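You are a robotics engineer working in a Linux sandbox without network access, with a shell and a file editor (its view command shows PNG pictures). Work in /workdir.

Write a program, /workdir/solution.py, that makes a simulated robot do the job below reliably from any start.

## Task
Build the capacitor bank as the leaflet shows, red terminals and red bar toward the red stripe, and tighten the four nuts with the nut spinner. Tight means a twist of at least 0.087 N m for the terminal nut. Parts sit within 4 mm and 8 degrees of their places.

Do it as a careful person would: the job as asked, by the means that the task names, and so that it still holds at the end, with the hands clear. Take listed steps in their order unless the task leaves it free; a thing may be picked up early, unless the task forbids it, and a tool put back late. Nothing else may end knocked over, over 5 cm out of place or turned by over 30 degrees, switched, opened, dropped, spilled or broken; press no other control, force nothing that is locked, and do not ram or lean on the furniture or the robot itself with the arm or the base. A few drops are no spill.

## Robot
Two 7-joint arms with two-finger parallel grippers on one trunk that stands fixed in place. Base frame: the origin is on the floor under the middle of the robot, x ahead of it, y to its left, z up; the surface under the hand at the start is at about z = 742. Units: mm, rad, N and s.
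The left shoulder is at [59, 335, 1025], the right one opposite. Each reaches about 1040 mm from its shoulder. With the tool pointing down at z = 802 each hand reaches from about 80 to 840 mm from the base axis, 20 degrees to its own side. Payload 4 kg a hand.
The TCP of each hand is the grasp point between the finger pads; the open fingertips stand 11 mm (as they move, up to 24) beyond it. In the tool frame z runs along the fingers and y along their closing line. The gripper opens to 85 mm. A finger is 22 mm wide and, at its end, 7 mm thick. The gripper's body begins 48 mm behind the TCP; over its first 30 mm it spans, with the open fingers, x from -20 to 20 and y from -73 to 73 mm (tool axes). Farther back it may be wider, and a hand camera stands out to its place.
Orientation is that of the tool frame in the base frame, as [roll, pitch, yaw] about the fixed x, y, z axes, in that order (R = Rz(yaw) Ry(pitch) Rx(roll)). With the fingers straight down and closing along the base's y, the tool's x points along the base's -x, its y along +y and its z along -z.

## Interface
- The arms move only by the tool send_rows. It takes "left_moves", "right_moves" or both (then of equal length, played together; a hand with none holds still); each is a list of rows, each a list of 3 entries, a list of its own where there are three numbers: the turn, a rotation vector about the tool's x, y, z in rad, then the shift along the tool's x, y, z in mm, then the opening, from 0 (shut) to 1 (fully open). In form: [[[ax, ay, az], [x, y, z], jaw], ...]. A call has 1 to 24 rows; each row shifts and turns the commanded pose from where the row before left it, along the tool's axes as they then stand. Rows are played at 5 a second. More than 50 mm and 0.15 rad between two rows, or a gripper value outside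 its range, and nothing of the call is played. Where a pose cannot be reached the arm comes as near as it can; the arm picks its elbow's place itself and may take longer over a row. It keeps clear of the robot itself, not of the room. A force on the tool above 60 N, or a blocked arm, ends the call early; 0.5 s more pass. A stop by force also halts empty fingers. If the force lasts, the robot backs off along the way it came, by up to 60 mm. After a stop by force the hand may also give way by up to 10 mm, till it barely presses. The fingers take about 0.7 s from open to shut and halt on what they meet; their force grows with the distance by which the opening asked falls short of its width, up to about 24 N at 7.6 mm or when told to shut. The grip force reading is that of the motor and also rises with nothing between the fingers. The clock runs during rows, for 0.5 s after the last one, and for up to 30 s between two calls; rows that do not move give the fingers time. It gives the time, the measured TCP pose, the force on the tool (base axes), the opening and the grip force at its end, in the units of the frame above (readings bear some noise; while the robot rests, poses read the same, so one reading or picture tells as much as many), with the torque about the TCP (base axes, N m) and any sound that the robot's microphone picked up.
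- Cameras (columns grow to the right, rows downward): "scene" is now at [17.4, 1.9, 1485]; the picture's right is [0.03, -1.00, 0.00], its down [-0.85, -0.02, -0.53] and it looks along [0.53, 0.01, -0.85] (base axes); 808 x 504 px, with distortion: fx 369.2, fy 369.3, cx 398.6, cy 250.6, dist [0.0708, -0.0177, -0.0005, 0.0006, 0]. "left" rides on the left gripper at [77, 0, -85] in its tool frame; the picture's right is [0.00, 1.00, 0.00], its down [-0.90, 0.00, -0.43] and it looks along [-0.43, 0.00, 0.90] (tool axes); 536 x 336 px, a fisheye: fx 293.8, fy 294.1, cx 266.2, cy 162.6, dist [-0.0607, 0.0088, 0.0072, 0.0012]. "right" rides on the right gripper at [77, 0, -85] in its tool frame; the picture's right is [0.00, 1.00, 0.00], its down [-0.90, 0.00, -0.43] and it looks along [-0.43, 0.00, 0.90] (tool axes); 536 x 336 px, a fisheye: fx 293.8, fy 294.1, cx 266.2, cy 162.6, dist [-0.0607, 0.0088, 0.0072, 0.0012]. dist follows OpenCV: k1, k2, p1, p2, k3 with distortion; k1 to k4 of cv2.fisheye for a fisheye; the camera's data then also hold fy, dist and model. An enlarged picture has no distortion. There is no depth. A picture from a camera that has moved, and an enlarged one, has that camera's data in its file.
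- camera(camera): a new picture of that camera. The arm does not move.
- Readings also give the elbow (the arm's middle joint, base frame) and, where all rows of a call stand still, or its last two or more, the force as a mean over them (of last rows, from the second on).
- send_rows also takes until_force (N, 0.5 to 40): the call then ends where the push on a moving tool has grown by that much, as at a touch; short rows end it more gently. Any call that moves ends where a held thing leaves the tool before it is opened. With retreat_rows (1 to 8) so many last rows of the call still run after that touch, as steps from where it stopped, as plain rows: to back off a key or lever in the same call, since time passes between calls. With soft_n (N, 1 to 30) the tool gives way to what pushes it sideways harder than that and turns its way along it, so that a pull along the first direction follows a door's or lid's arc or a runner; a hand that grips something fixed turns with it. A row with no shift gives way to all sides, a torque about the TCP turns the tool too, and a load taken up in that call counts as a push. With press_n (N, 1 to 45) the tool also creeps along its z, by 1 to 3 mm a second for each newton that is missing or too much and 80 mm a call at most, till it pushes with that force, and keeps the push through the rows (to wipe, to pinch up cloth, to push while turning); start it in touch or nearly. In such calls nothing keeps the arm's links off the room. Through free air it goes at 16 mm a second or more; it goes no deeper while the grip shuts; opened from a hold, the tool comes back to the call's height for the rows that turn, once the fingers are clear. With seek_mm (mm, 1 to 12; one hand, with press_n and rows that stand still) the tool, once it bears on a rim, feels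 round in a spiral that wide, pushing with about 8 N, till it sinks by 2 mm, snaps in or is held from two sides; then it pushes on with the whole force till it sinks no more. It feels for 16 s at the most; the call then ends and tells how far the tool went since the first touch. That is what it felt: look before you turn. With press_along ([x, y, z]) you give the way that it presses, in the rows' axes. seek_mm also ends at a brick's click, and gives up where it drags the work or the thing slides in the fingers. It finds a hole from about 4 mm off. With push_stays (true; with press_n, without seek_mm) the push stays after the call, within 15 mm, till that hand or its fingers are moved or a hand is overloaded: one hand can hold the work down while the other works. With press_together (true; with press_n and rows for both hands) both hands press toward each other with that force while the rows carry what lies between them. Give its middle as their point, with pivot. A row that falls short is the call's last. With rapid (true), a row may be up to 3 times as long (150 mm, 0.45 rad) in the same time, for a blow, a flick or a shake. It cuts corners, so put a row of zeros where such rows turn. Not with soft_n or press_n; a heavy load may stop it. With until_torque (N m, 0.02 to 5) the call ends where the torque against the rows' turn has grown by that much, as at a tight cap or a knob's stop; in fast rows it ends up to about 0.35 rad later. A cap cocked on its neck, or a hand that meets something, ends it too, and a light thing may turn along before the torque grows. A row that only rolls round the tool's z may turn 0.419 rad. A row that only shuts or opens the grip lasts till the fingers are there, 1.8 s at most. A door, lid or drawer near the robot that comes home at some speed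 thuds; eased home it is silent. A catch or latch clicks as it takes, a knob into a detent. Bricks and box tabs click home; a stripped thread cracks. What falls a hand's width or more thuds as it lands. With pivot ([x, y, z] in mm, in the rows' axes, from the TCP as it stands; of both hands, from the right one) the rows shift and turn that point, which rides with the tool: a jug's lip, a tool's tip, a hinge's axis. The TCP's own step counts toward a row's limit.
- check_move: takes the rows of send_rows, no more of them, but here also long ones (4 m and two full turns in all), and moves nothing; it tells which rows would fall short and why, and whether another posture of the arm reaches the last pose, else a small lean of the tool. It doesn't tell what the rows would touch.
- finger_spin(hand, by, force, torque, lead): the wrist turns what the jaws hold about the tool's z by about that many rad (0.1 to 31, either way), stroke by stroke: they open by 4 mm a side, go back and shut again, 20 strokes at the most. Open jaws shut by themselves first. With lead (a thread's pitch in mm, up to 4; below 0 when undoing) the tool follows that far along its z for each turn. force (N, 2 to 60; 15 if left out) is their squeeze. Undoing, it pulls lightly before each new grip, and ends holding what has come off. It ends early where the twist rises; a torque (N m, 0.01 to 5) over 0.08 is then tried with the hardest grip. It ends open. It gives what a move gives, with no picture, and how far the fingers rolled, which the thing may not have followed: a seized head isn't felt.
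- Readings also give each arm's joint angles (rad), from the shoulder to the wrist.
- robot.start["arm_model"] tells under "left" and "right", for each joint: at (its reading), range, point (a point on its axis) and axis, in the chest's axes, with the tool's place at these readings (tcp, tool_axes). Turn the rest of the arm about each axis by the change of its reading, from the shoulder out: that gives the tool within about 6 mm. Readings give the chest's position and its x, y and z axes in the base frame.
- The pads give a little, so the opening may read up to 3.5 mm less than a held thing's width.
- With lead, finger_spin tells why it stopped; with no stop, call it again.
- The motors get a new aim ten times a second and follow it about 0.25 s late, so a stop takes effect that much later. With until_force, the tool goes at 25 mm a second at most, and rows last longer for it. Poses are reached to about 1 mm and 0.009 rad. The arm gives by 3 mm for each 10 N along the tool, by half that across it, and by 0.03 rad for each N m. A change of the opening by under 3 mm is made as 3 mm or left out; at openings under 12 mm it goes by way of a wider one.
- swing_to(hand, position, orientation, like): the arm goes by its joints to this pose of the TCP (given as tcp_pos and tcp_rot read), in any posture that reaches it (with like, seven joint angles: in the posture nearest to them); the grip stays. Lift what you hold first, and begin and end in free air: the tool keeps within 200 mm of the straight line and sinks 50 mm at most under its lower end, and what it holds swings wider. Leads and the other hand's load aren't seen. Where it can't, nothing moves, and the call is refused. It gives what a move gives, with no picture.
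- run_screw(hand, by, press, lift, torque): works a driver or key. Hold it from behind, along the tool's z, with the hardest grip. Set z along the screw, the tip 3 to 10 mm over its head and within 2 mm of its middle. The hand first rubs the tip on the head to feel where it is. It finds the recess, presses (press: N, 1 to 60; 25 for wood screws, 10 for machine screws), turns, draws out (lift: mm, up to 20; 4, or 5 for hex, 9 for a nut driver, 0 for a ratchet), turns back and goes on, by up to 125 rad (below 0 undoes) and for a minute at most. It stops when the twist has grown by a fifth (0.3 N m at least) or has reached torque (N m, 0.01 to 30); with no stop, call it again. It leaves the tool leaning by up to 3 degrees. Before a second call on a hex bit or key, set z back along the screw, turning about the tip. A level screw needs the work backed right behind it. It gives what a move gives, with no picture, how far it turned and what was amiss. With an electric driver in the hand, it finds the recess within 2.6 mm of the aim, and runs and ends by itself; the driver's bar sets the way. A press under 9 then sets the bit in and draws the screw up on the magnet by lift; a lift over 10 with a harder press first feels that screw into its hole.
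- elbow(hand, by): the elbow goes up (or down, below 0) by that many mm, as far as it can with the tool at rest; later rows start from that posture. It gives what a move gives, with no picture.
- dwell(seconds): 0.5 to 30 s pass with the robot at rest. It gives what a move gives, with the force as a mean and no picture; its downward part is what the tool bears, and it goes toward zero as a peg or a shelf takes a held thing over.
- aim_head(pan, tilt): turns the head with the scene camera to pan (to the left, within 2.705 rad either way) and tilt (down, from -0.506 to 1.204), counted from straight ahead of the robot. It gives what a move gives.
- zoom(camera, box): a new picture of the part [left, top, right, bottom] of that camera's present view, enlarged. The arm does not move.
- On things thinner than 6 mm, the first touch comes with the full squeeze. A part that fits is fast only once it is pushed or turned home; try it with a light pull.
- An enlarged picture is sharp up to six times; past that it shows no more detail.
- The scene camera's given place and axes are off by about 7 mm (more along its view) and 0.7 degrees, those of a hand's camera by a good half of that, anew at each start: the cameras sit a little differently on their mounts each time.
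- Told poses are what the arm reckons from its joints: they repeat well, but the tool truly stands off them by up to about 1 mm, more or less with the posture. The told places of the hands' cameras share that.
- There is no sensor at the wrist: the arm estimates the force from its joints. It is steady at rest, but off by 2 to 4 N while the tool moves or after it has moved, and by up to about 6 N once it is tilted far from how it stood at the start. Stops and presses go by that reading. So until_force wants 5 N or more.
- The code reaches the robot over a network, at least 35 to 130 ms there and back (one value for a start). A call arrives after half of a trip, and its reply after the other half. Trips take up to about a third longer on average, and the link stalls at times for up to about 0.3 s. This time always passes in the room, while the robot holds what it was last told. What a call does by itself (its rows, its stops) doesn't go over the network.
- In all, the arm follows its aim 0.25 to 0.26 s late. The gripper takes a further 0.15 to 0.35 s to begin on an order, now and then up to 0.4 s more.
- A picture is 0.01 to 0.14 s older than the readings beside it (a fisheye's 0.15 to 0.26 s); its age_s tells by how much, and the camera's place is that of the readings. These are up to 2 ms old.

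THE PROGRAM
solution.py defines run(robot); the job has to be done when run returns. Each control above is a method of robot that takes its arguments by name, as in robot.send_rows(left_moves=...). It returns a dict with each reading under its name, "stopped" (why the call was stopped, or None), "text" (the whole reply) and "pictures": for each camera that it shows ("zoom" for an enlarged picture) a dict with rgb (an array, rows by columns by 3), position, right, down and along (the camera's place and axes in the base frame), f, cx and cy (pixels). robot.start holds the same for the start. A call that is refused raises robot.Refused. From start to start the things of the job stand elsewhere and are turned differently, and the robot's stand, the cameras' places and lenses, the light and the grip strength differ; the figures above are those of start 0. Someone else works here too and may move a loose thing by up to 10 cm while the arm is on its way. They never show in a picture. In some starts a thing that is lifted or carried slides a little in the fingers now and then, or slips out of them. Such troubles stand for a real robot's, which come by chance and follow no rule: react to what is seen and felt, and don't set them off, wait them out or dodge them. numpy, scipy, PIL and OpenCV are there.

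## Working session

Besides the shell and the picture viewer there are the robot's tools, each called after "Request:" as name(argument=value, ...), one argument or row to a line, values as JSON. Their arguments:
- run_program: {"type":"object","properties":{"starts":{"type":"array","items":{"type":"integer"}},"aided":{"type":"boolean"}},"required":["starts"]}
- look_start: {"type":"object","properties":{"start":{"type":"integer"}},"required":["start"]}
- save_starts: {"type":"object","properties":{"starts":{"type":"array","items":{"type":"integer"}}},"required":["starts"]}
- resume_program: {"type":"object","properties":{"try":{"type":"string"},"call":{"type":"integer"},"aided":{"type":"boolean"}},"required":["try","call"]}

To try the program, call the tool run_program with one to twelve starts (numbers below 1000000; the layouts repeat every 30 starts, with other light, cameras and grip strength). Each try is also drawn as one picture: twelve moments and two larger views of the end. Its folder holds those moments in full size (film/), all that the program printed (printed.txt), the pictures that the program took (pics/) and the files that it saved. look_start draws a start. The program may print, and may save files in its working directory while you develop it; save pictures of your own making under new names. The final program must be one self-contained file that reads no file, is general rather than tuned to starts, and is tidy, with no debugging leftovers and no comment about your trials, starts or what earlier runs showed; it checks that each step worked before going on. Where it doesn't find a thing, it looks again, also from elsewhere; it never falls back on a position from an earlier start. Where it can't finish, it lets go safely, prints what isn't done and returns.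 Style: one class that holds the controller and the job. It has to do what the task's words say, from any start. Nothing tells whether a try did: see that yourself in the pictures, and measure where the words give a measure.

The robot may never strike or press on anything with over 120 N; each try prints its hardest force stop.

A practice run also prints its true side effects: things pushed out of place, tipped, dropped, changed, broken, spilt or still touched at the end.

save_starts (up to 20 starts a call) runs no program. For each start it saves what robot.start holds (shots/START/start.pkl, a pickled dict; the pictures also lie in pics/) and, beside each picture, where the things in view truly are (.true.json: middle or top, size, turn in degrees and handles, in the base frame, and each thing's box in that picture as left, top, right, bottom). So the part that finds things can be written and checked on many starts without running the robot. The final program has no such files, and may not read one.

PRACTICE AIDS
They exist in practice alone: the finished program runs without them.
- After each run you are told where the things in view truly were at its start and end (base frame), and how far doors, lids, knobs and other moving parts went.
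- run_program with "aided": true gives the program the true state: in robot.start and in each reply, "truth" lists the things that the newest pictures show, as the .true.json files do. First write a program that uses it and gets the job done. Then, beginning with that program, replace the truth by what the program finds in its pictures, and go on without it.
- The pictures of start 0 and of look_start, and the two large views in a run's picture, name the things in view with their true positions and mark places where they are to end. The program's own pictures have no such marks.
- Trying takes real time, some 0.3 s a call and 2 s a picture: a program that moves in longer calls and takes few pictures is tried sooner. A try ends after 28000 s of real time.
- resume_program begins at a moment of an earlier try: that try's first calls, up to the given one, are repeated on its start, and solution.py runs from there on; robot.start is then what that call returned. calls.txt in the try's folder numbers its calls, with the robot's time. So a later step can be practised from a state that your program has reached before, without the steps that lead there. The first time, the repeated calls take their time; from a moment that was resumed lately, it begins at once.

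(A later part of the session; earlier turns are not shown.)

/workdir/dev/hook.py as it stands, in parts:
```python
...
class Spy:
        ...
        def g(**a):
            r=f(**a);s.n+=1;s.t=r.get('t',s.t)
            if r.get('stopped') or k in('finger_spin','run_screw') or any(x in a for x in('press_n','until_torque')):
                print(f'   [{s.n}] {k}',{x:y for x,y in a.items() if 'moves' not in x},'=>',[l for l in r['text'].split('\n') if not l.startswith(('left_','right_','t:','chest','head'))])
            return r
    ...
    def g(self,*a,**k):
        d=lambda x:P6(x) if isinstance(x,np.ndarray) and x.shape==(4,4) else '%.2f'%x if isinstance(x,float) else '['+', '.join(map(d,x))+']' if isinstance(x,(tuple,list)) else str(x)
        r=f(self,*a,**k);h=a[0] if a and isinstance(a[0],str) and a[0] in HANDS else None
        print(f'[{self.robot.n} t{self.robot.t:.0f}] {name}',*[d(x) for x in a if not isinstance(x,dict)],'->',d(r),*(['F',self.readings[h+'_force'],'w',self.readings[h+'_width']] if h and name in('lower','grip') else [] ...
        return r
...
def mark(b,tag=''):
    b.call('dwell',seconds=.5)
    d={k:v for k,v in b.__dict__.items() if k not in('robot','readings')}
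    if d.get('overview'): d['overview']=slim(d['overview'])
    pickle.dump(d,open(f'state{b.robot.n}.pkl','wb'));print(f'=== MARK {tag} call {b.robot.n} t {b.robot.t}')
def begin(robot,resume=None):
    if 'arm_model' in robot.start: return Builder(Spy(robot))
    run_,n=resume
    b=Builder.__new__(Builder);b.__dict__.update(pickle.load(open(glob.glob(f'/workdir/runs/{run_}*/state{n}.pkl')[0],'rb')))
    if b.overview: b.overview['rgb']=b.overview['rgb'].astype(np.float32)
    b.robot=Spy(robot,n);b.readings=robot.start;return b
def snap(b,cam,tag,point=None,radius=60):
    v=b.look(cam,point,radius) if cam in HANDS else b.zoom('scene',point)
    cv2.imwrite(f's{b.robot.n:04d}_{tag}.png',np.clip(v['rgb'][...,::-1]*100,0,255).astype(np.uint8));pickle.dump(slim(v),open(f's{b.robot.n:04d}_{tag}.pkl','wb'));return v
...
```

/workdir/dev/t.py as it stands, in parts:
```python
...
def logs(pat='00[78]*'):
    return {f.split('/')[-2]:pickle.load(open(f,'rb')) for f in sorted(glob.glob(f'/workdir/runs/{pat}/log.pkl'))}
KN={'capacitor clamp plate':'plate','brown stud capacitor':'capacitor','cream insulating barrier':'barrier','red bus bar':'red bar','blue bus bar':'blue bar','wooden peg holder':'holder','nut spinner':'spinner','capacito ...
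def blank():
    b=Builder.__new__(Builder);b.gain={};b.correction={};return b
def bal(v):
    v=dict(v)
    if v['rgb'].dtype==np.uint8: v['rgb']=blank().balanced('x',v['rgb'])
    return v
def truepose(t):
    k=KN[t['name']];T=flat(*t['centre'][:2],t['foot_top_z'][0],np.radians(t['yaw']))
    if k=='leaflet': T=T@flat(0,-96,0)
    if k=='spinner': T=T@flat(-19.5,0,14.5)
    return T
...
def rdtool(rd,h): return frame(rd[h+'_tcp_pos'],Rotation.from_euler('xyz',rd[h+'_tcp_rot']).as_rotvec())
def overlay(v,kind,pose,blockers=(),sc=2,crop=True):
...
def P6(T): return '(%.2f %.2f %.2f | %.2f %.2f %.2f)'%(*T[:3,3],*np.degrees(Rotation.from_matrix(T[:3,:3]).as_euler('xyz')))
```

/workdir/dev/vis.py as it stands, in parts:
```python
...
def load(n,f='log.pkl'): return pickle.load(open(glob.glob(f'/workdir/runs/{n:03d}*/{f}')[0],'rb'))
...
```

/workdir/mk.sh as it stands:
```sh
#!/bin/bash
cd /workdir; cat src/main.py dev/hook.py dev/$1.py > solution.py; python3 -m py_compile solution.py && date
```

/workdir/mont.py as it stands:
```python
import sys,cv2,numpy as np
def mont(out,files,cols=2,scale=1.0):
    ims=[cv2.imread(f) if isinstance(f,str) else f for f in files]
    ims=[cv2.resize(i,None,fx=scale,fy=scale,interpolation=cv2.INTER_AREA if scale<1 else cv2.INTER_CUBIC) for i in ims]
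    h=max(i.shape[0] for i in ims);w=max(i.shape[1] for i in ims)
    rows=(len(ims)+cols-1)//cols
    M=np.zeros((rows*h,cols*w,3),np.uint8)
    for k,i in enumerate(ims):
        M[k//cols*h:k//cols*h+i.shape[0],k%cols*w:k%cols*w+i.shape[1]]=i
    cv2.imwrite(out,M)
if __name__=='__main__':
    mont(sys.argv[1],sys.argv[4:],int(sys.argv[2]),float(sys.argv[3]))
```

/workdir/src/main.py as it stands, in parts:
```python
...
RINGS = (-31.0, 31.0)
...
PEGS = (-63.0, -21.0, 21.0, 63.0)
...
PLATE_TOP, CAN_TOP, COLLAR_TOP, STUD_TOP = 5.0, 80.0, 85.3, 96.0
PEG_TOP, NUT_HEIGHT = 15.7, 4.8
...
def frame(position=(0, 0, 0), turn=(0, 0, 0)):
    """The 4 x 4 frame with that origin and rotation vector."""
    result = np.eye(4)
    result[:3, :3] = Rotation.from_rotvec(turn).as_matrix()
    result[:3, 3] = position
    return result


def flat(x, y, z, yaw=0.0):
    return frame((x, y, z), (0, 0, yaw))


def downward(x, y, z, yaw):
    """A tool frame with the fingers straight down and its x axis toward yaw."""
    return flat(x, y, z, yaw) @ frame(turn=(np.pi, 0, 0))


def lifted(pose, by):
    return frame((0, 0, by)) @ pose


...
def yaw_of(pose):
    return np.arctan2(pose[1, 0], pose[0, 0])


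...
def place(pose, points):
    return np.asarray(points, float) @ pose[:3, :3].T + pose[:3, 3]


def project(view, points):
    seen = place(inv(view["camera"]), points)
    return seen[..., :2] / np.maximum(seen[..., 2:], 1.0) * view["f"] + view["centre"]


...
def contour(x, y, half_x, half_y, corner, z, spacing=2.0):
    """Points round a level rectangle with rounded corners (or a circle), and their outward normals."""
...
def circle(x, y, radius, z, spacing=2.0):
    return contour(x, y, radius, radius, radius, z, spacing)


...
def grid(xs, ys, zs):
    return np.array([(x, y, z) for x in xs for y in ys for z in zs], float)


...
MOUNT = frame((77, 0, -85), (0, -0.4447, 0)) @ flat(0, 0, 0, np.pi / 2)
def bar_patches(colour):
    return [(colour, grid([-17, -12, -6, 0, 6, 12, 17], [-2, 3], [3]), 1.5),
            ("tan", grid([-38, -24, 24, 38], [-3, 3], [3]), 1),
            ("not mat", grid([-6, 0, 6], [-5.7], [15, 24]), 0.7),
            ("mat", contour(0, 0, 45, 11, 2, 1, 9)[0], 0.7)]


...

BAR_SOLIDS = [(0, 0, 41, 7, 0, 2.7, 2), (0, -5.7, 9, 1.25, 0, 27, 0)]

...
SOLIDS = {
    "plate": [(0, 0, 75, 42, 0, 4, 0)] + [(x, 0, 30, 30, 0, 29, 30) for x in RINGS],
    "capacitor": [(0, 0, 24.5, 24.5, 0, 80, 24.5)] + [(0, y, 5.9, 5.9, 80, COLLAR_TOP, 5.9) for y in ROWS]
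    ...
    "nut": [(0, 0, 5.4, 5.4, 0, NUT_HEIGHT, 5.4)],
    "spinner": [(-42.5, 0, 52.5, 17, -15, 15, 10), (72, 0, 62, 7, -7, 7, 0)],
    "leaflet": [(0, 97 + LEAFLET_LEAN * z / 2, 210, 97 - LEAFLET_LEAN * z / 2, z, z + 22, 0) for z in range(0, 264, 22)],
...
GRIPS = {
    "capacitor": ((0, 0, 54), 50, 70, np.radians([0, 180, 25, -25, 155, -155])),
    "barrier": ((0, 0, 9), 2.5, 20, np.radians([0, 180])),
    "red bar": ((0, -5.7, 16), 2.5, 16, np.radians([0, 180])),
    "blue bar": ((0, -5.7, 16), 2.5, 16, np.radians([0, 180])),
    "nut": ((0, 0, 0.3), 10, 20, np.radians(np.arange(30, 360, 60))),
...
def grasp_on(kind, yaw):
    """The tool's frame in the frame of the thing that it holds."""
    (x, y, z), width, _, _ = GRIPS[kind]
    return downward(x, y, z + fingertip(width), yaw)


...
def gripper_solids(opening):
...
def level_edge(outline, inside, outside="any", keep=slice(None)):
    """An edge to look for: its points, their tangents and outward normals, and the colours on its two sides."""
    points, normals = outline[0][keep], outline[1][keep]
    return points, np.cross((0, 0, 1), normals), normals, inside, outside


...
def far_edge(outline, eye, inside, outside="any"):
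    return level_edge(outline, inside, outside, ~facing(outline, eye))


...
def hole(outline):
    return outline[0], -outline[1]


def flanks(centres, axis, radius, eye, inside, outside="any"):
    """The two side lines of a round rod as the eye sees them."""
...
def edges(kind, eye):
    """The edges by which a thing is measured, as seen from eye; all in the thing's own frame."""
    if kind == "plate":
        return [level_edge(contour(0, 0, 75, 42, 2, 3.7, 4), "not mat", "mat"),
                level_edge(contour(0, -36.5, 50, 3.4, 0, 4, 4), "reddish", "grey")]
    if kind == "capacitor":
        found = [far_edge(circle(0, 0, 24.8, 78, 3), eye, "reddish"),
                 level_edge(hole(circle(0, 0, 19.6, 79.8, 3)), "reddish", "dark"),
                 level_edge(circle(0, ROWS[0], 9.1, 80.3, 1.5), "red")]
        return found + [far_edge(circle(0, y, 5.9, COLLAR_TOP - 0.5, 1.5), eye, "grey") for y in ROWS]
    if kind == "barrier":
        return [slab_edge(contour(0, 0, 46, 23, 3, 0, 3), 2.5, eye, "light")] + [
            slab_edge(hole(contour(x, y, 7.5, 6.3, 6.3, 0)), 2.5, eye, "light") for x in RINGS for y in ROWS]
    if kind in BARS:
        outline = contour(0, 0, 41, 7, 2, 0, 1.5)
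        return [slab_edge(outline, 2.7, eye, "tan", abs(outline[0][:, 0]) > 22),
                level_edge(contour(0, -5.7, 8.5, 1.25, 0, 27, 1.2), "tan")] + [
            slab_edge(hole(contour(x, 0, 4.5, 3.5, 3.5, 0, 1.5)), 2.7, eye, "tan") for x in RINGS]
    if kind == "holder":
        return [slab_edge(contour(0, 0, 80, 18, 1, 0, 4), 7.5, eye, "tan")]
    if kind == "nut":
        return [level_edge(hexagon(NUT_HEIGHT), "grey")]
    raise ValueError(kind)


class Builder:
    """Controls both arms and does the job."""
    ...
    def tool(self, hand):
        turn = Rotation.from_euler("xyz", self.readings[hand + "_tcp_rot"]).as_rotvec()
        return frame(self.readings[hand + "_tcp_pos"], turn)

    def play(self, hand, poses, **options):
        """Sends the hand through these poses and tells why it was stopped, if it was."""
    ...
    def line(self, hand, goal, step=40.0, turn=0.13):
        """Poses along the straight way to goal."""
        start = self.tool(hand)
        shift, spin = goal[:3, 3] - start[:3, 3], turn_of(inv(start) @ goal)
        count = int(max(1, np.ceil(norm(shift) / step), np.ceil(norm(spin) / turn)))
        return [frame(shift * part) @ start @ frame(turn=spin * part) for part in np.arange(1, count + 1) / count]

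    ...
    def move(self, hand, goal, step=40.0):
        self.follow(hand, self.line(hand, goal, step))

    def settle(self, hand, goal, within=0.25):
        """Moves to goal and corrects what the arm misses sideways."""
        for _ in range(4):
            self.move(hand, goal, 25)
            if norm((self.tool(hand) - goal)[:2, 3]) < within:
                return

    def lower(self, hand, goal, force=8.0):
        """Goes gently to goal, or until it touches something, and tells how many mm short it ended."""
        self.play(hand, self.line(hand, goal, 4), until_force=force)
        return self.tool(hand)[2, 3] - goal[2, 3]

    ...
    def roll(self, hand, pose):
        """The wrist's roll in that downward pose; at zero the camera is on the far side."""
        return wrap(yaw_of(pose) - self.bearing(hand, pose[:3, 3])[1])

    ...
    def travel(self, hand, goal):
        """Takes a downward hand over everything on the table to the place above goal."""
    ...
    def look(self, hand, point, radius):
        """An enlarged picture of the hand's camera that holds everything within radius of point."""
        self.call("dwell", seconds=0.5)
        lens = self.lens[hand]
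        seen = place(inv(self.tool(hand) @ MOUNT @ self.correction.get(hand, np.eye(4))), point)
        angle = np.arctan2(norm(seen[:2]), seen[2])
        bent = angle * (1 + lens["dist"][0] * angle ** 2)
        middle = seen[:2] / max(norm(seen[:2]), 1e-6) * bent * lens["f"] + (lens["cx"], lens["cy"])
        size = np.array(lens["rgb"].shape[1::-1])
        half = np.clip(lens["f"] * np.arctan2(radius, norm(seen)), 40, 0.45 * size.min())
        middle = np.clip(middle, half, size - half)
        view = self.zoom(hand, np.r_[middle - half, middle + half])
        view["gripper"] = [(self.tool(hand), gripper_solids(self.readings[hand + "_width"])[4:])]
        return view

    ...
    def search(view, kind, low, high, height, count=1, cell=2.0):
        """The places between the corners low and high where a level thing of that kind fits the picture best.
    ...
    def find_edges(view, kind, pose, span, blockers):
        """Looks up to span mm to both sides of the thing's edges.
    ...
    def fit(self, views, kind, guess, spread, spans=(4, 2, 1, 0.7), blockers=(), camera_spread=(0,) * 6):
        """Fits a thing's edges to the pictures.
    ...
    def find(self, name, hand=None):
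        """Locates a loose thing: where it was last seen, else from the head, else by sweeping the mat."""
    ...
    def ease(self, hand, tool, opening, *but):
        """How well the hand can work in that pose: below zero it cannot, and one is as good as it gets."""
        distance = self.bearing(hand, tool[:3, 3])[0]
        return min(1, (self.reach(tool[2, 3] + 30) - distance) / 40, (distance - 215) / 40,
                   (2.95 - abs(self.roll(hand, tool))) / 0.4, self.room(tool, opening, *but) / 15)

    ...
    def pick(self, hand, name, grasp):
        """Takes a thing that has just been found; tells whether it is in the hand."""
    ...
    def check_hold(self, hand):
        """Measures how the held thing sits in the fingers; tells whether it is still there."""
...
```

```bash
cd /workdir; python3 - <<'E'
s=open('src/main.py').read()
old=s[s.index('        return [level_edge(contour(0, 0, 75, 42, 2, 3.7, 4)'):s.index('    if kind == "capacitor":\n        found')]
new='''        found = [far_edge(contour(0, 0, 75, 42, 2, 4.6, 4), eye, "not mat", "mat"),
                 level_edge(contour(0, -36.5, 50, 3.4, 0, PLATE_TOP, 4), "reddish", "grey")]
        for x in RINGS:
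            found += [far_edge(circle(x, 0, 30, 28.6, 4), eye, "dark"), far_edge(hole(circle(x, 0, 26.5, 28.6, 4)), eye, "dark")]
        return found
'''
s=s.replace(old,new)
s=s.replace('[(0, 0, 75, 42, 0, 4, 0)] + [(x, 0, 30, 30, 0, 29, 30) for x in RINGS]','[(0, 0, 75, 42, 0, PLATE_TOP, 0)] + [(x, 0, 29.8, 29.8, 0, 28.4, 29.8) for x in RINGS]')
open('src/main.py','w').write(s)
E
cd dev; cat > dims.py <<'E'
from t import *
import main
def old(n,h,tags):
    out=[]
    for e in pickle.load(open(glob.glob(f'/workdir/runs/{n:03d}*/log.pkl')[0],'rb')):
        if e['cam']==h and e['tag'] in tags:
            p=e['pic'];T=frame(p['position'],Rotation.from_matrix(np.c_[p['right'],p['down'],p['along']]).as_rotvec());tool=rdtool(e['last'],h)
            T[:3,3]=tool[:3,3]+T[:3,:3]@MOUNT[:3,:3].T@MOUNT[:3,3]
            out.append(bal(dict(rgb=p['rgb'],f=p['f'],centre=(p['cx'],p['cy']),camera=T,gripper=[(tool,gripper_solids(e['last'][h+'_width'])[4:])])))
    return out
def joint(groups,mounts,nets,span=.8,verbose=True,prior=.5,fixmount=False):
    """groups: [kind,pose,[(view,mountindex)],blockers]; learns (dr,dz) per edge set, the poses and the mounts"""
    E=main.edges;kinds=sorted({g[0] for g in groups});ns={k:len(E(k,np.array([50,50,200.]))) for k in kinds};o={};n=0
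    for k in kinds: o[k]=n;n+=2*ns[k]
    obs=[]
    for gi,(k,P,vs,bl) in enumerate(groups):
        for v,m in vs:
            w=dict(v,camera=v['camera']@mounts[m])
            for i in range(ns[k]):
                es=E(k,place(inv(P),w['camera'][:3,3]))[i]
                if not len(es[0]): continue
                main.edges=lambda *a:[es]
                pts,px,nr,c=Builder.find_edges(w,k,P,span,bl+v['gripper']);main.edges=E
                if not len(pts): continue
                idx=[np.argmin(norm(es[0]-p,axis=1)) for p in pts]
                obs.append((gi,v,m,i,pts,es[2][idx],px,nr,c))
    N=n+4*len(groups)+6*len(mounts)
    def un(x):
        return [g[1]@flat(*x[n+4*i:n+4*i+3],x[n+4*i+3]/50) for i,g in enumerate(groups)],[M@frame(x[N-6*len(mounts)+6*j:][:3],x[N-6*len(mounts)+6*j:][3:6]/200) for j,M in enumerate(mounts)]
    def res(x):
        Ps,Ms=un(x);r=[]
        for gi,v,m,i,pts,nm,px,nr,c in obs:
            j=o[groups[gi][0]]+2*i
            r.append(((project(dict(v,camera=v['camera']@Ms[m]),place(Ps[gi],pts+x[j]*nm+[0,0,x[j+1]]))-px)*nr).sum(1))
        return np.concatenate(r)
    c=np.concatenate([ob[8] for ob in obs]);x=np.zeros(N);r0=res(x);J=np.column_stack([(res(1e-3*u)-r0)/1e-3 for u in np.eye(N)])
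    pr=np.r_[np.full(n,1/prior**2),np.full(N-n,.01)]
    if fixmount: pr[N-6*len(mounts):]=1e6
    for tol in(.5,.3,.2,.2,.2):
        r=r0+J@x;w=c/(1+(r/tol)**2)**2*10;x=-np.linalg.solve(J.T*w@J+np.diag(pr),J.T*w@r0)
    r=r0+J@x;Ps,Ms=un(x)
    if verbose:
        ids=np.concatenate([[o[groups[ob[0]][0]]+2*ob[3]]*len(ob[8]) for ob in obs])
        for k in kinds:
            print(k,' '.join('[%d dr%+.2f dz%+.2f mad%.2f c%.1f]'%(i,x[o[k]+2*i],x[o[k]+2*i+1],np.median(abs(r[ids==o[k]+2*i])),c[ids==o[k]+2*i].mean()) for i in range(ns[k]) if (ids==o[k]+2*i).any()))
    return Ps,Ms
if __name__=='__main__':
    b=blank();G=[];M=[]
    for n,h in((5,'right'),(6,'left')):
        V=old(n,h,('roll','shift','tilt'))
        P,q,c=b.fit(V,'plate',flat(405,76,742,np.radians(-100)),(10,10,10,0,0,.05),(14,10,7,4,2,1,.7),camera_spread=(5,5,5,.01,.01,.01));print(P6(P),q,P6(c))
        G.append(['plate',P,[(v,len(M)) for v in V],[]]);M.append(c)
    Ps,Ms=joint(G,M,None,1.2,prior=2)
    for P,m in zip(Ps,Ms): print(P6(P),P6(m))
    for n in(5,6): print('free BA',P6(inv(MOUNT)@pickle.load(open(f'/tmp/ba{n}tcp.pkl','rb'))[2]),pickle.load(open(f'/tmp/ba{n}tcp.pkl','rb'))[0][8])
    mont('/tmp/a.png',[overlay(dict(v,camera=v['camera']@M[1]),'plate',G[1][1],crop=False)[150:950,150:950] for v in (V[1],V[13])],2,1)
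E
python3 dims.py
```

```text
(404.25 75.37 740.92 | 0.00 0.00 -100.32) 0.7328693790149893 (-2.15 2.05 0.91 | 0.17 0.33 0.19)
(404.38 75.42 741.59 | 0.00 0.00 -100.28) 0.7113346017939658 (-5.17 3.60 1.46 | -0.63 0.07 -0.12)
plate [0 dr-0.69 dz+0.82 mad0.11 c1.0] [1 dr+0.06 dz+0.53 mad0.09 c1.0] [2 dr-0.03 dz+0.13 mad0.12 c0.9] [3 dr+0.93 dz-0.80 mad0.21 c0.7] [4 dr-0.05 dz+0.11 mad0.10 c0.9] [5 dr+0.92 dz-0.81 mad0.17 c0.8]
(404.46 75.42 740.65 | 0.00 0.00 -100.33) (-2.14 2.14 2.17 | 0.23 0.34 0.17)
(404.51 75.44 741.37 | 0.00 0.00 -100.25) (-5.20 4.06 2.78 | -0.50 0.08 -0.19)
free BA (-2.05 2.14 2.37 | 0.22 0.32 0.14) 742.7130706478547
free BA (-4.82 4.01 3.08 | -0.51 -0.00 -0.22) 742.4363780451691
```

View /tmp/a.png

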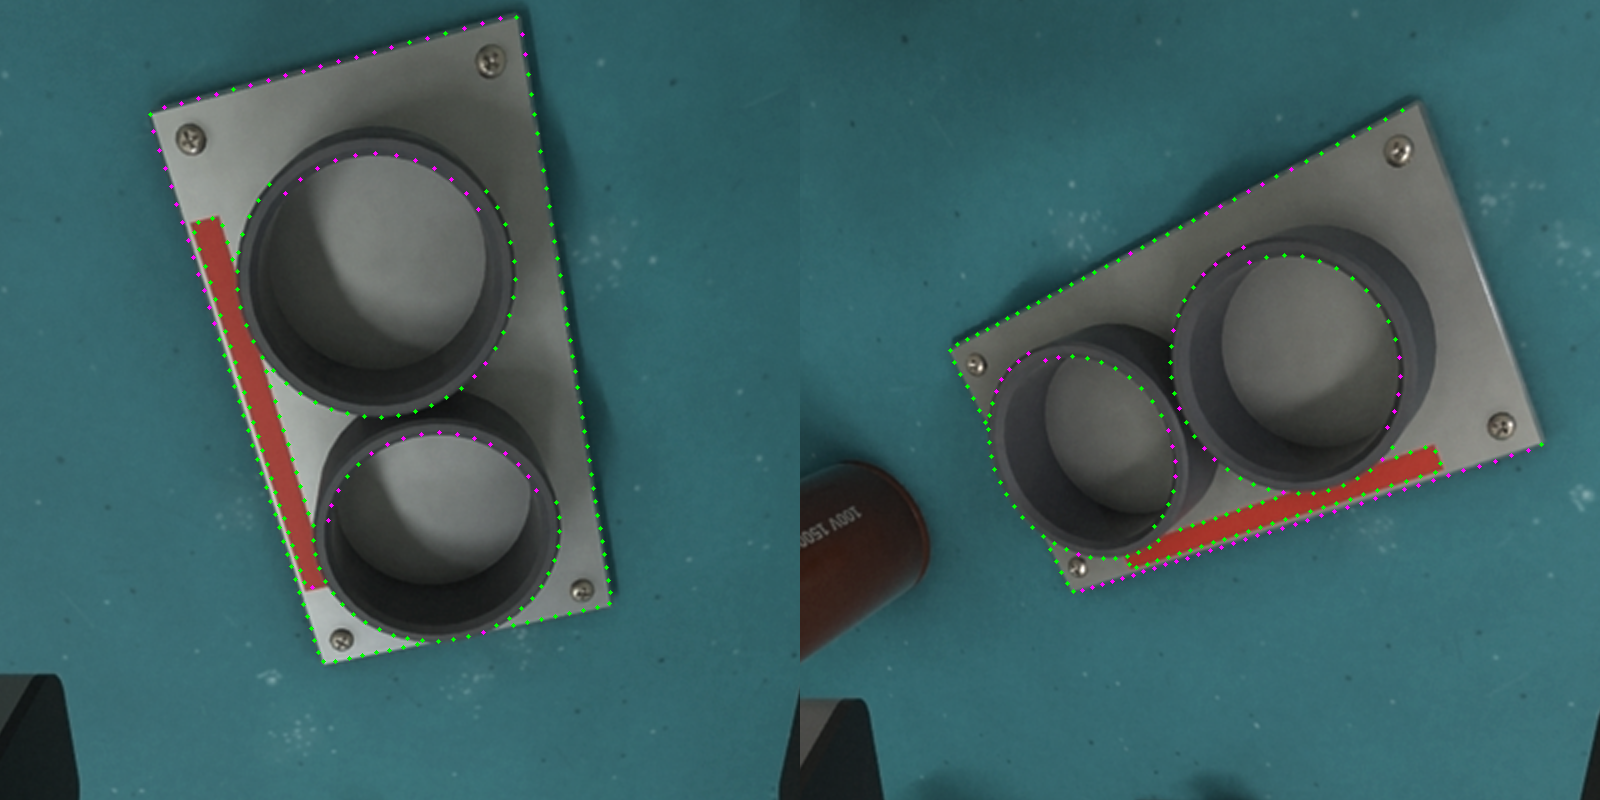

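```bash
cd /workdir; python3 - <<'E'
s=open('src/main.py').read()
s=s.replace('far_edge(contour(0, 0, 75, 42, 2, 4.6, 4), eye, "not mat", "mat")','far_edge(contour(0, 0, 74.3, 41.3, 1, 4.9, 4), eye, "not mat", "mat")')
s=s.replace('far_edge(circle(x, 0, 30, 28.6, 4), eye, "dark"), far_edge(hole(circle(x, 0, 26.5, 28.6, 4)), eye, "dark")]','far_edge(circle(x, 0, 30, 28.2, 4), eye, "dark"), far_edge(hole(circle(x, 0, 25.6, 27.3, 4)), eye, "dark")]')
s=s.replace('(x, 0, 29.8, 29.8, 0, 28.4, 29.8) for x in RINGS]','(x, 0, 29.5, 29.5, 0, 27, 29.5) for x in RINGS]')
open('src/main.py','w').write(s)
E
cd dev; cat > d2.py <<'E'
from dims import *
def fix(v):
    T=v['told'].copy();T[:3,3]=v['gripper'][0][0][:3,3]+T[:3,:3]@MOUNT[:3,:3].T@MOUNT[:3,3];v['camera']=T;return v
b=blank();G=[];M=[]
for n,h in((5,'right'),(6,'left')):
    V=old(n,h,('roll','shift','tilt'))
    P,q,c=b.fit(V,'plate',flat(405,76,742,np.radians(-100)),(10,10,10,0,0,.05),(14,10,7,4,2,1,.7),camera_spread=(5,5,5,.01,.01,.01));print(P6(P),'%.2f'%q,P6(c))
    G.append(['plate',P,[(v,len(M)) for v in V],[]]);M.append(c)
def add(kind,V,m,P):
    P,q,_=b.fit([dict(v,camera=v['camera']@M[m]) for v in V],kind,P,(3,3,3,0,0,.1),(5,3,2,1,.7));print(kind,P6(P),'%.2f'%q);G.append([kind,P,[(v,m) for v in V],[]])
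add('capacitor',old(6,'left',('cap',)),1,flat(432,217,742,np.radians(10)))
add('barrier',old(3,'right',('cream insulating barrier',)),0,flat(484,313,742,np.radians(-86)))
add('red bar',old(3,'right',('red bus bar',)),0,flat(277,156,742,np.radians(65)))
add('red bar',old(3,'right',('blue bus bar',)),0,flat(324,-80,742,np.radians(133)))
for f in('f0031','f0059'):
    a=ld('009',f);V=[fix(v) for v in a[0]];P,q,c=b.fit(V,*a[1:7]);print(P6(P),'%.2f'%q,P6(c));G.append([a[1],P,[(v,len(M)) for v in V],[]]);M.append(c)
for f,m in(('f0066',2),('f0083',2),('f0106',2),('f0145',3),('f0186_redbar.',3),('f0222_bluebar.',3),('f0172',3)):
    a=ld('009',f.rstrip('.')) if not f.endswith('.') else list(pickle.load(open(glob.glob(f'/workdir/runs/009*/{f}pkl')[0],'rb')))
    v=fix(a[0][0]);v['rgb']=v['rgb'].astype(np.float32);add(a[1].replace('blue','red'),[v],m,a[7][0])
Ps,Ms=joint(G,M,None,.9,prior=.7)
for g,P in zip(G,Ps): print(g[0],P6(P))
for m in Ms: print(P6(m))
E
python3 d2.py
```

```text
(404.46 75.43 741.19 | 0.00 0.00 -100.34) 0.90 (-2.14 2.11 2.12 | 0.22 0.34 0.18)
(404.50 75.43 741.91 | 0.00 0.00 -100.23) 0.92 (-5.25 4.02 2.74 | -0.51 0.10 -0.20)
capacitor (431.60 217.15 741.98 | 0.00 0.00 9.83) 0.94
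barrier (483.35 313.50 741.26 | 0.00 0.00 -86.13) 0.91
red bar (277.41 156.24 740.94 | 0.00 0.00 64.54) 0.74
red bar (323.71 -79.90 741.44 | 0.00 0.00 132.46) 0.64
(434.38 51.99 741.57 | 0.00 0.00 -92.82) 0.88 (-1.63 3.67 4.36 | 0.20 0.25 0.22)
(463.08 -147.49 741.11 | 0.00 0.00 -149.07) 0.95 (-1.16 3.01 5.30 | -0.02 -0.21 0.05)
capacitor (463.43 -147.31 742.20 | 0.00 0.00 -148.38) 0.97
plate (434.35 51.66 742.17 | 0.00 0.00 -92.87) 0.94
capacitor (418.39 185.73 742.16 | 0.00 0.00 77.40) 0.93
barrier (292.63 32.98 741.10 | 0.00 0.00 123.96) 1.00
red bar (586.84 -70.72 740.44 | 0.00 0.00 145.82) 0.86
red bar (396.02 -147.76 740.42 | 0.00 0.00 79.41) 0.92
barrier (434.96 50.24 826.65 | 0.00 0.00 87.69) 0.82
barrier [0 dr+0.13 dz+0.18 mad0.11 c1.0] [1 dr-0.07 dz+0.16 mad0.12 c0.9] [2 dr-0.07 dz+0.13 mad0.06 c1.0] [3 dr-0.18 dz-0.19 mad0.15 c1.0] [4 dr-0.16 dz-0.28 mad0.13 c1.0]
capacitor [0 dr-0.04 dz-0.03 mad0.05 c1.0] [1 dr-0.08 dz-0.15 mad0.06 c0.9] [2 dr-0.08 dz-0.29 mad0.03 c1.0] [3 dr-0.09 dz+0.30 mad0.04 c1.0] [4 dr-0.05 dz+0.18 mad0.04 c0.6]
plate [0 dr-0.01 dz+0.05 mad0.12 c1.0] [1 dr+0.04 dz+0.02 mad0.10 c1.0] [2 dr-0.05 dz+0.05 mad0.11 c0.9] [3 dr+0.13 dz-0.14 mad0.09 c0.7] [4 dr-0.07 dz+0.03 mad0.10 c0.9] [5 dr+0.06 dz+0.00 mad0.11 c0.7]
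red bar [0 dr+0.04 dz+0.12 mad0.09 c1.0] [1 dr+0.06 dz-0.66 mad0.35 c0.8] [2 dr+0.07 dz+0.21 mad0.14 c0.9] [3 dr-0.02 dz+0.33 mad0.15 c1.0]
plate (404.46 75.43 741.13 | 0.00 0.00 -100.34)
plate (404.51 75.45 741.86 | 0.00 0.00 -100.29)
capacitor (431.60 217.15 742.18 | 0.00 0.00 9.86)
barrier (483.54 313.63 740.51 | 0.00 0.00 -85.94)
red bar (277.42 156.22 740.70 | 0.00 0.00 64.51)
red bar (323.82 -79.84 741.27 | 0.00 0.00 132.63)
plate (434.39 52.00 741.56 | 0.00 0.00 -92.83)
capacitor (463.11 -147.45 741.18 | 0.00 0.00 -149.06)
capacitor (463.56 -147.18 742.03 | 0.00 0.00 -148.46)
plate (434.35 51.78 741.99 | 0.00 0.00 -92.88)
capacitor (418.37 185.51 741.92 | 0.00 0.00 77.47)
barrier (292.78 32.79 740.35 | 0.00 0.00 123.95)
red bar (586.86 -70.72 740.12 | 0.00 0.00 145.76)
red bar (396.05 -147.77 740.11 | 0.00 0.00 79.36)
barrier (434.96 49.95 825.51 | 0.00 0.00 87.65)
(-2.15 2.10 2.23 | 0.23 0.34 0.18)
(-5.07 4.17 2.90 | -0.47 0.05 -0.16)
(-1.55 3.73 4.49 | 0.22 0.23 0.23)
(-1.00 2.85 5.30 | -0.05 -0.26 0.07)
```

```bash
cd /workdir/dev; cat > d3.py <<'E'
from dims import *
ims=[];b=blank()
for n,(things,log) in logs().items():
    for e in log:
        if not e['tag'].startswith('near') or 'bar' not in e['tag'] or 'barrier' in e['tag']: continue
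        v=bal(e['view']);k=KN[e['tag'][5:]];h=v['name'];v['gripper']=[]
        Q=[truepose(t) for t in things if KN.get(t['name'])==k][0]
        (s,P),=Builder.search(v,k,Q[:2,3]-60,Q[:2,3]+60,742,1);P[:3,:3]=Q[:3,:3]
        R=[b.fit([v],k,P@flat(0,0,0,a),(5,5,6,0,0,.1),(5,3,2,1,.7)) for a in(0,np.pi)];F=R[0][0];print('%.2f %.2f'%(R[0][1],R[1][1]),end=' | ')
        u=project(v,place(F,(0,-5,20)));sc=4
        im=overlay(v,k,F,sc=sc,crop=False);ims.append(cv2.getRectSubPix(im,(400,400),tuple(map(float,u*sc))))
mont('/tmp/a.png',ims[:8],4,1)
E
sed -i 's/level_edge(contour(0, -5.7, 8.5, 1.25, 0, 27, 1.2), "tan")/level_edge(contour(0, -5.2, 8.5, 1.25, 0, 26.6, 1.2), "tan")/; s/(0, -5.7, 9, 1.25, 0, 27, 0)/(0, -5.2, 8.5, 1.2, 0, 26.5, 0)/; s/((0, -5.7, 16)/((0, -5.2, 16)/; s/\[-5.7\], \[15, 24\]/[-5.2], [15, 24]/' ../src/main.py; python3 d3.py
```

```text
0.96 0.75 | 0.97 0.57 | 0.95 0.75 | 0.96 0.75 | 0.95 0.72 | 0.97 0.75 | 0.96 0.72 | 0.96 0.72 | 0.75 0.51 | 0.99 0.77 | 
```

View /tmp/a.png

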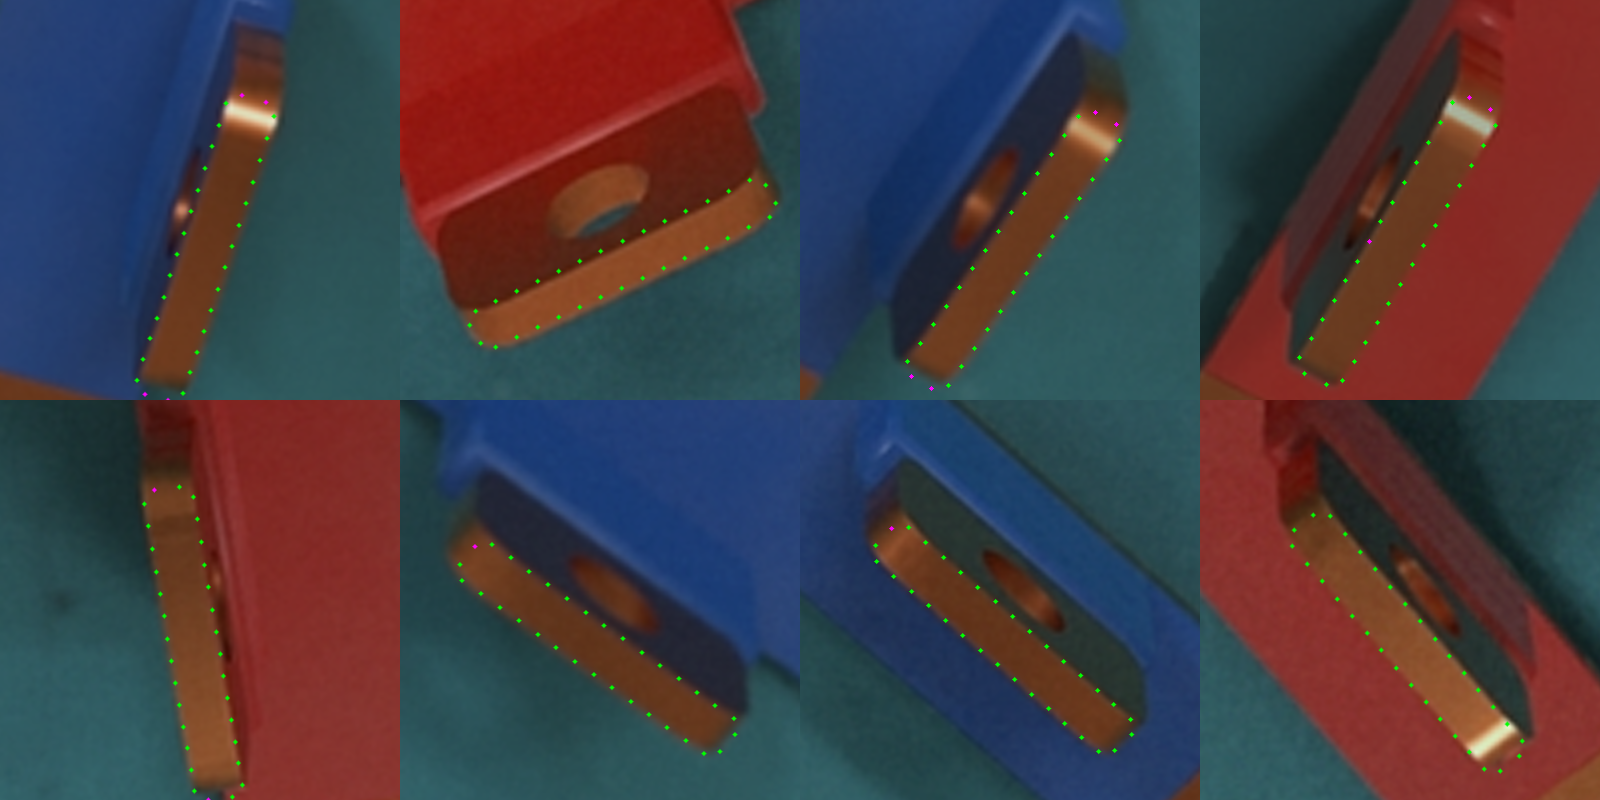

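```bash
cd /workdir; python3 - <<'E'
s=open('src/main.py').read()
s=s.replace('norm(seen)), 40, 0.45','norm(seen)), 55, 0.45')
s=s.replace('''    raise ValueError(kind)''','''    if kind == "stud":
        return [level_edge(circle(0, 0, 2.2, 0, 0.6), "any"), far_edge(circle(0, 0, 2.9, -0.8, 0.6), eye, "grey"),
                flanks(grid([0], [0], np.arange(-4.5, -1, 0.6)), (0, 0, 1), 2.9, eye, "grey")]
    raise ValueError(kind)''')
s=s.replace('''    "spinner": [(-42.5''','''    "stud": [(0, 0, 3, 3, -10, 0, 3)],
    "spinner": [(-42.5''')
open('src/main.py','w').write(s)
E
cat > dev/x2.py <<'E'
def st(b,h,tag,ref=np.eye(4)):
    r=b.readings;print(f'[{b.robot.n} t{b.robot.t:.0f}] {tag}',P6(inv(ref)@b.tool(h)),'F',r[h+'_force'],'T',r[h+'_wrist_torque'],'w',r[h+'_width'],'q7',r[h+'_joint angles'][6],[l for l in r['text'].split('\n') if 'ound' in l or 'hear' in l])
def run(robot):
    b=begin(robot,('009',250));R=lambda *a:Rotation.from_euler('xyz',a,degrees=True).as_rotvec()
    b.correction={'left':frame((-1.55,3.73,4.49),R(.22,.23,.23)),'right':frame((-1,2.85,5.3),R(-.05,-.26,.07))};b.level={'left':741.9,'right':740.9}
    try:
        h='left';b.find('holder',h)
        for i,x in enumerate(PEGS): b.things[f'nut {i+1}']=b.things['holder']@flat(x,0,PEG_TOP)
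        P=b.things['plate'];seat=P@flat(31,-11,PLATE_TOP+STUD_TOP)
        g=max((grasp_on('nut',y) for y in GRIPS['nut'][3]),key=lambda g:b.ease(h,b.things['nut 1']@g,20,'nut 1','holder')-.1*abs(b.roll(h,b.things['nut 1']@g)))
        assert b.pick(h,'nut 1',g);b.check_hold(h)
        tool=min((seat@downward(0,0,24,a) for a in(0,np.pi)),key=lambda T:abs(b.roll(h,T)-1.2));print('roll',b.roll(h,tool))
        b.travel(h,tool)
        for dz in(45,25):
            b.move(h,lifted(tool,dz));b.things['stud']=seat;v=b.look(h,seat[:3,3],15)
            seat=b.fit([v],'stud',seat,(2,2,.4,0,0,0),(2.5,1.5,1,.7))[0]
        b.check_hold(h)
        hold=b.held[h][1];tool[:3,3]=seat[:3,3]-tool[:3,:3]@hold[:3,3]
        b.settle(h,lifted(tool,2.5));ref=flat(*tool[:3,3],yaw_of(tool));st(b,h,'over',ref);snap(b,h,'over',seat[:3,3],20)
        mark(b,'over stud');pickle.dump((tool,seat),open('x.pkl','wb'))
        b.lower(h,lifted(tool,-4),5);st(b,h,'touch',ref);snap(b,h,'touch',seat[:3,3],20)
        for i in range(4):
            T=b.tool(h);b.play(h,[T@frame(turn=(0,0,.25*k)) for k in(1,2,3)],press_n=5);st(b,h,'turn',ref)
        snap(b,h,'turned',seat[:3,3],20)
        b.play(h,b.line(h,lifted(b.tool(h),4),1),until_force=6);st(b,h,'pull',ref);snap(b,h,'pulled',seat[:3,3],20)
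    except Exception: traceback.print_exc(file=sys.stdout)
E
./mk.sh x2
```

```text
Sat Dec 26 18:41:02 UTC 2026
```

Request:
resume_program(
  try="009_start43",
  call=250,
  aided=true,
)

```text
start 43: the program ran to its end; ended at 437 s after 3 calls; force stops 0; side effects: none; picture: runs/010_start43/film.png
truly, at the start (base frame, mm): capacitor clamp plate middle [434.0, 52.0, 756.0], turned -93.0 degrees; brown stud capacitor middle [418.0, 186.0, 790.0], turned 77.0 degrees; brown stud capacitor middle [463.0, -147.0, 790.0], turned -149.0 degrees; cream insulating barrier middle [293.0, 33.0, 753.0], turned 124.0 degrees; red bus bar middle [586.0, -70.0, 755.0], turned 146.0 degrees; blue bus bar middle [396.0, -147.0, 755.0], turned 79.0 degrees; terminal nut middle [539.0, 168.0, 760.0], turned -79.0 degrees; terminal nut middle [547.0, 127.0, 760.0], turned -79.0 degrees; terminal nut middle [555.0, 86.0, 760.0], turned -79.0 degrees; terminal nut middle [563.0, 44.0, 760.0], turned -79.0 degrees; wooden peg holder middle [551.0, 106.0, 752.0], turned -79.0 degrees; nut spinner middle [506.0, -262.0, 757.0], turned 13.0 degrees; capacitor bank leaflet middle [756.0, 58.0, 874.0], turned -94.0 degrees; yellow test lead middle [395.0, -423.0, 744.0]; green test lead middle [285.0, -423.0, 744.0]
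truly, at the end (base frame, mm): capacitor clamp plate middle [434.0, 51.0, 756.0], turned -93.0 degrees; brown stud capacitor middle [433.0, 20.0, 795.0], turned -94.0 degrees; brown stud capacitor middle [436.0, 82.0, 795.0], turned -94.0 degrees; cream insulating barrier middle [435.0, 51.0, 838.0], turned 87.0 degrees; red bus bar middle [424.0, 51.0, 846.0], turned -93.0 degrees; blue bus bar middle [446.0, 51.0, 846.0], turned 87.0 degrees; terminal nut middle [539.0, 168.0, 760.0], turned -79.0 degrees; terminal nut middle [547.0, 127.0, 760.0], turned -79.0 degrees; terminal nut middle [555.0, 86.0, 760.0], turned -79.0 degrees; terminal nut middle [563.0, 44.0, 760.0], turned -79.0 degrees; yellow test lead middle [395.0, -423.0, 744.0]; yellow banana plug middle [372.0, -572.0, 748.0], turned -91.0 degrees; yellow banana plug middle [417.0, -572.0, 748.0], turned -90.0 degrees; green test lead middle [285.0, -423.0, 744.0]; green banana plug middle [307.0, -572.0, 748.0], turned -90.0 degrees
Traceback (most recent call last):
  File "solution.py", line 846, in run
    h='left';b.find('holder',h)
             ~~~~~~^^^^^^^^^^^^
  File "solution.py", line 694, in find
    self.survey()
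    ~~~~~~~~~~~^^
  File "solution.py", line 816, in g
    r=f(self,*a,**k);h=a[0] if a and isinstance(a[0],str) and a[0] in HANDS else None
  File "solution.py", line 623, in survey
    lens = self.lens["scene"]
           ~~~~~~~~~^^^^^^^^^
KeyError: 'scene'
```

```bash
cd /workdir; sed -i "s/if 'arm_model' in robot.start: return/if robot.start['t']<1: return/" dev/hook.py; ./mk.sh x2; wc -l src/main.py
```

```text
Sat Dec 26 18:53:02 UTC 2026
777 src/main.py
```

Request:
resume_program(
  try="009_start43",
  call=250,
)

```text
start 43: the program ran to its end; ended at 495 s after 50 calls; force stops 0; side effects: kb nut0 is still touched; picture: runs/011_start43/film.png
truly, at the start (base frame, mm): capacitor clamp plate middle [434.0, 52.0, 756.0], turned -93.0 degrees; brown stud capacitor middle [418.0, 186.0, 790.0], turned 77.0 degrees; brown stud capacitor middle [463.0, -147.0, 790.0], turned -149.0 degrees; cream insulating barrier middle [293.0, 33.0, 753.0], turned 124.0 degrees; red bus bar middle [586.0, -70.0, 755.0], turned 146.0 degrees; blue bus bar middle [396.0, -147.0, 755.0], turned 79.0 degrees; terminal nut middle [539.0, 168.0, 760.0], turned -79.0 degrees; terminal nut middle [547.0, 127.0, 760.0], turned -79.0 degrees; terminal nut middle [555.0, 86.0, 760.0], turned -79.0 degrees; terminal nut middle [563.0, 44.0, 760.0], turned -79.0 degrees; wooden peg holder middle [551.0, 106.0, 752.0], turned -79.0 degrees; nut spinner middle [506.0, -262.0, 757.0], turned 13.0 degrees; capacitor bank leaflet middle [756.0, 58.0, 874.0], turned -94.0 degrees; yellow test lead middle [395.0, -423.0, 744.0]; green test lead middle [285.0, -423.0, 744.0]
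truly, at the end (base frame, mm): capacitor clamp plate middle [434.0, 51.0, 756.0], turned -93.0 degrees; brown stud capacitor middle [434.0, 20.0, 796.0], turned -94.0 degrees; brown stud capacitor middle [436.0, 82.0, 795.0], turned -94.0 degrees; cream insulating barrier middle [436.0, 50.0, 839.0], turned 87.0 degrees; red bus bar middle [424.0, 51.0, 847.0], turned -93.0 degrees; blue bus bar middle [447.0, 51.0, 847.0], turned 87.0 degrees; terminal nut middle [422.0, 20.0, 844.0], turned -115.0 degrees; wooden peg holder middle [551.0, 106.0, 752.0], turned -79.0 degrees; nut spinner middle [506.0, -262.0, 757.0], turned 13.0 degrees; capacitor bank leaflet middle [756.0, 58.0, 874.0], turned -94.0 degrees; yellow test lead middle [395.0, -423.0, 744.0]; yellow banana plug middle [372.0, -572.0, 748.0], turned -91.0 degrees; yellow banana plug middle [417.0, -572.0, 748.0], turned -90.0 degrees; green test lead middle [285.0, -423.0, 744.0]; green banana plug middle [307.0, -572.0, 748.0], turned -90.0 degrees
5 741.5 | 0.0 0.0 -79.2) d=(0.4 -0.3 -0.4 | 0.0 0.0 0.8)
[256 t441] sight left holder [546. 102. 742.] -> True
   [261] fit nut q=1.00 (539.0 168.5 757.9 | 0.0 0.0 -79.3) d=(-0.1 -0.0 0.7 | 0.0 0.0 -0.0)
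[263 t454] lower left (539.0 168.5 782.2 | 180.0 -0.0 -49.3) -> 0.22 F [-0.8, -0.1, 0.7] w 20.3
[268 t459] grip left 0 -> 10.10 F [-1.2, -1.0, 0.7] w 10.1
[269 t460] pick left nut 1 (0.0 0.0 24.3 | 180.0 0.0 30.0) -> True
   [271] fit nut q=1.00 (538.7 167.8 781.6 | -0.2 -0.2 -79.1) d=(-0.0 -0.1 0.5 | 0.0 0.1 0.2)
[271 t461] check_hold left -> True
roll 2.233821107286099
   [276] fit stud q=0.87 (422.5 19.8 842.1 | 0.0 0.0 -92.9) d=(1.3 0.7 -0.0 | 0.0 0.0 0.0)
   [279] fit stud q=0.94 (422.4 19.4 842.1 | 0.0 0.0 -92.9) d=(0.3 0.0 -0.0 | 0.0 0.0 0.0)
   [281] fit nut q=1.00 (422.5 20.5 866.9 | -0.3 0.0 56.9) d=(-0.1 -0.1 -0.1 | 0.0 0.0 -0.1)
[281 t477] check_hold left -> True
[285 t480] over (0.5 -0.7 2.7 | -179.8 -0.4 -0.2) F [-1.3, 0.8, 1.9] T [-0.38, -0.21, -0.07] w 10.1 q7 -2.201 []
=== MARK over stud call 288 t 482.4
   [289] send_rows {'until_force': 5} => ["left joints allow a turn about the tool's z of: [6.283, -1.745]", "stopped in row 2 (left hand): the force on the tool changed by as much as was asked; the commanded pose now lies on the row's line, as far along as the tool got"]
[289 t483] lower left (422.4 19.6 862.0 | 180.0 0.0 87.1) 5 -> 4.34 F [-1.3, 0.4, 2.5] w 10.1
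[289 t483] touch (1.3 0.3 0.3 | -179.9 -0.0 -0.2) F [-1.3, 0.4, 2.5] T [0.01, -0.32, -0.04] w 10.1 q7 -2.194 []
   [292] send_rows {'press_n': 5} => ["left joints allow a turn about the tool's z of: [5.411, -2.443]"]
[292 t486] turn (0.5 0.5 0.0 | -180.0 -0.3 -43.1) F [-1.9, 1.5, 3.9] T [-0.03, -0.12, 0.0] w 10.1 q7 -1.576 []
   [293] send_rows {'press_n': 5} => ["left joints allow a turn about the tool's z of: [4.712, -3.316]"]
[293 t488] turn (0.4 0.5 -0.1 | -180.0 -0.2 -86.2) F [-1.6, 0.5, 4.9] T [-0.01, -0.3, -0.03] w 10.1 q7 -0.941 []
   [294] send_rows {'press_n': 5} => ["left joints allow a turn about the tool's z of: [4.014, -4.014]"]
[294 t490] turn (0.2 0.2 -0.2 | -179.9 0.0 -129.1) F [-3.1, 2.2, 6.2] T [-0.02, -0.13, -0.16] w 10.1 q7 -0.314 []
   [295] send_rows {'press_n': 5} => ["left joints allow a turn about the tool's z of: [3.142, -4.712]"]
[295 t491] turn (0.3 0.5 -0.4 | -180.0 0.1 -171.9) F [-2.0, 2.0, 5.7] T [-0.04, -0.14, -0.14] w 10.1 q7 0.312 []
[298 t494] pull (0.5 -0.1 0.8 | 179.9 0.2 -171.9) F [-1.3, 0.5, -1.9] T [-0.09, -0.25, -0.12] w 10.1 q7 0.316 []
```

```bash
cd /workdir/runs/011_start43; python3 ../../mont.py /tmp/a.png 4 0.75 f0261*.jpg f0271*.jpg f0279*.jpg f0281*.jpg s*.png
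```

```text
(no output)
```

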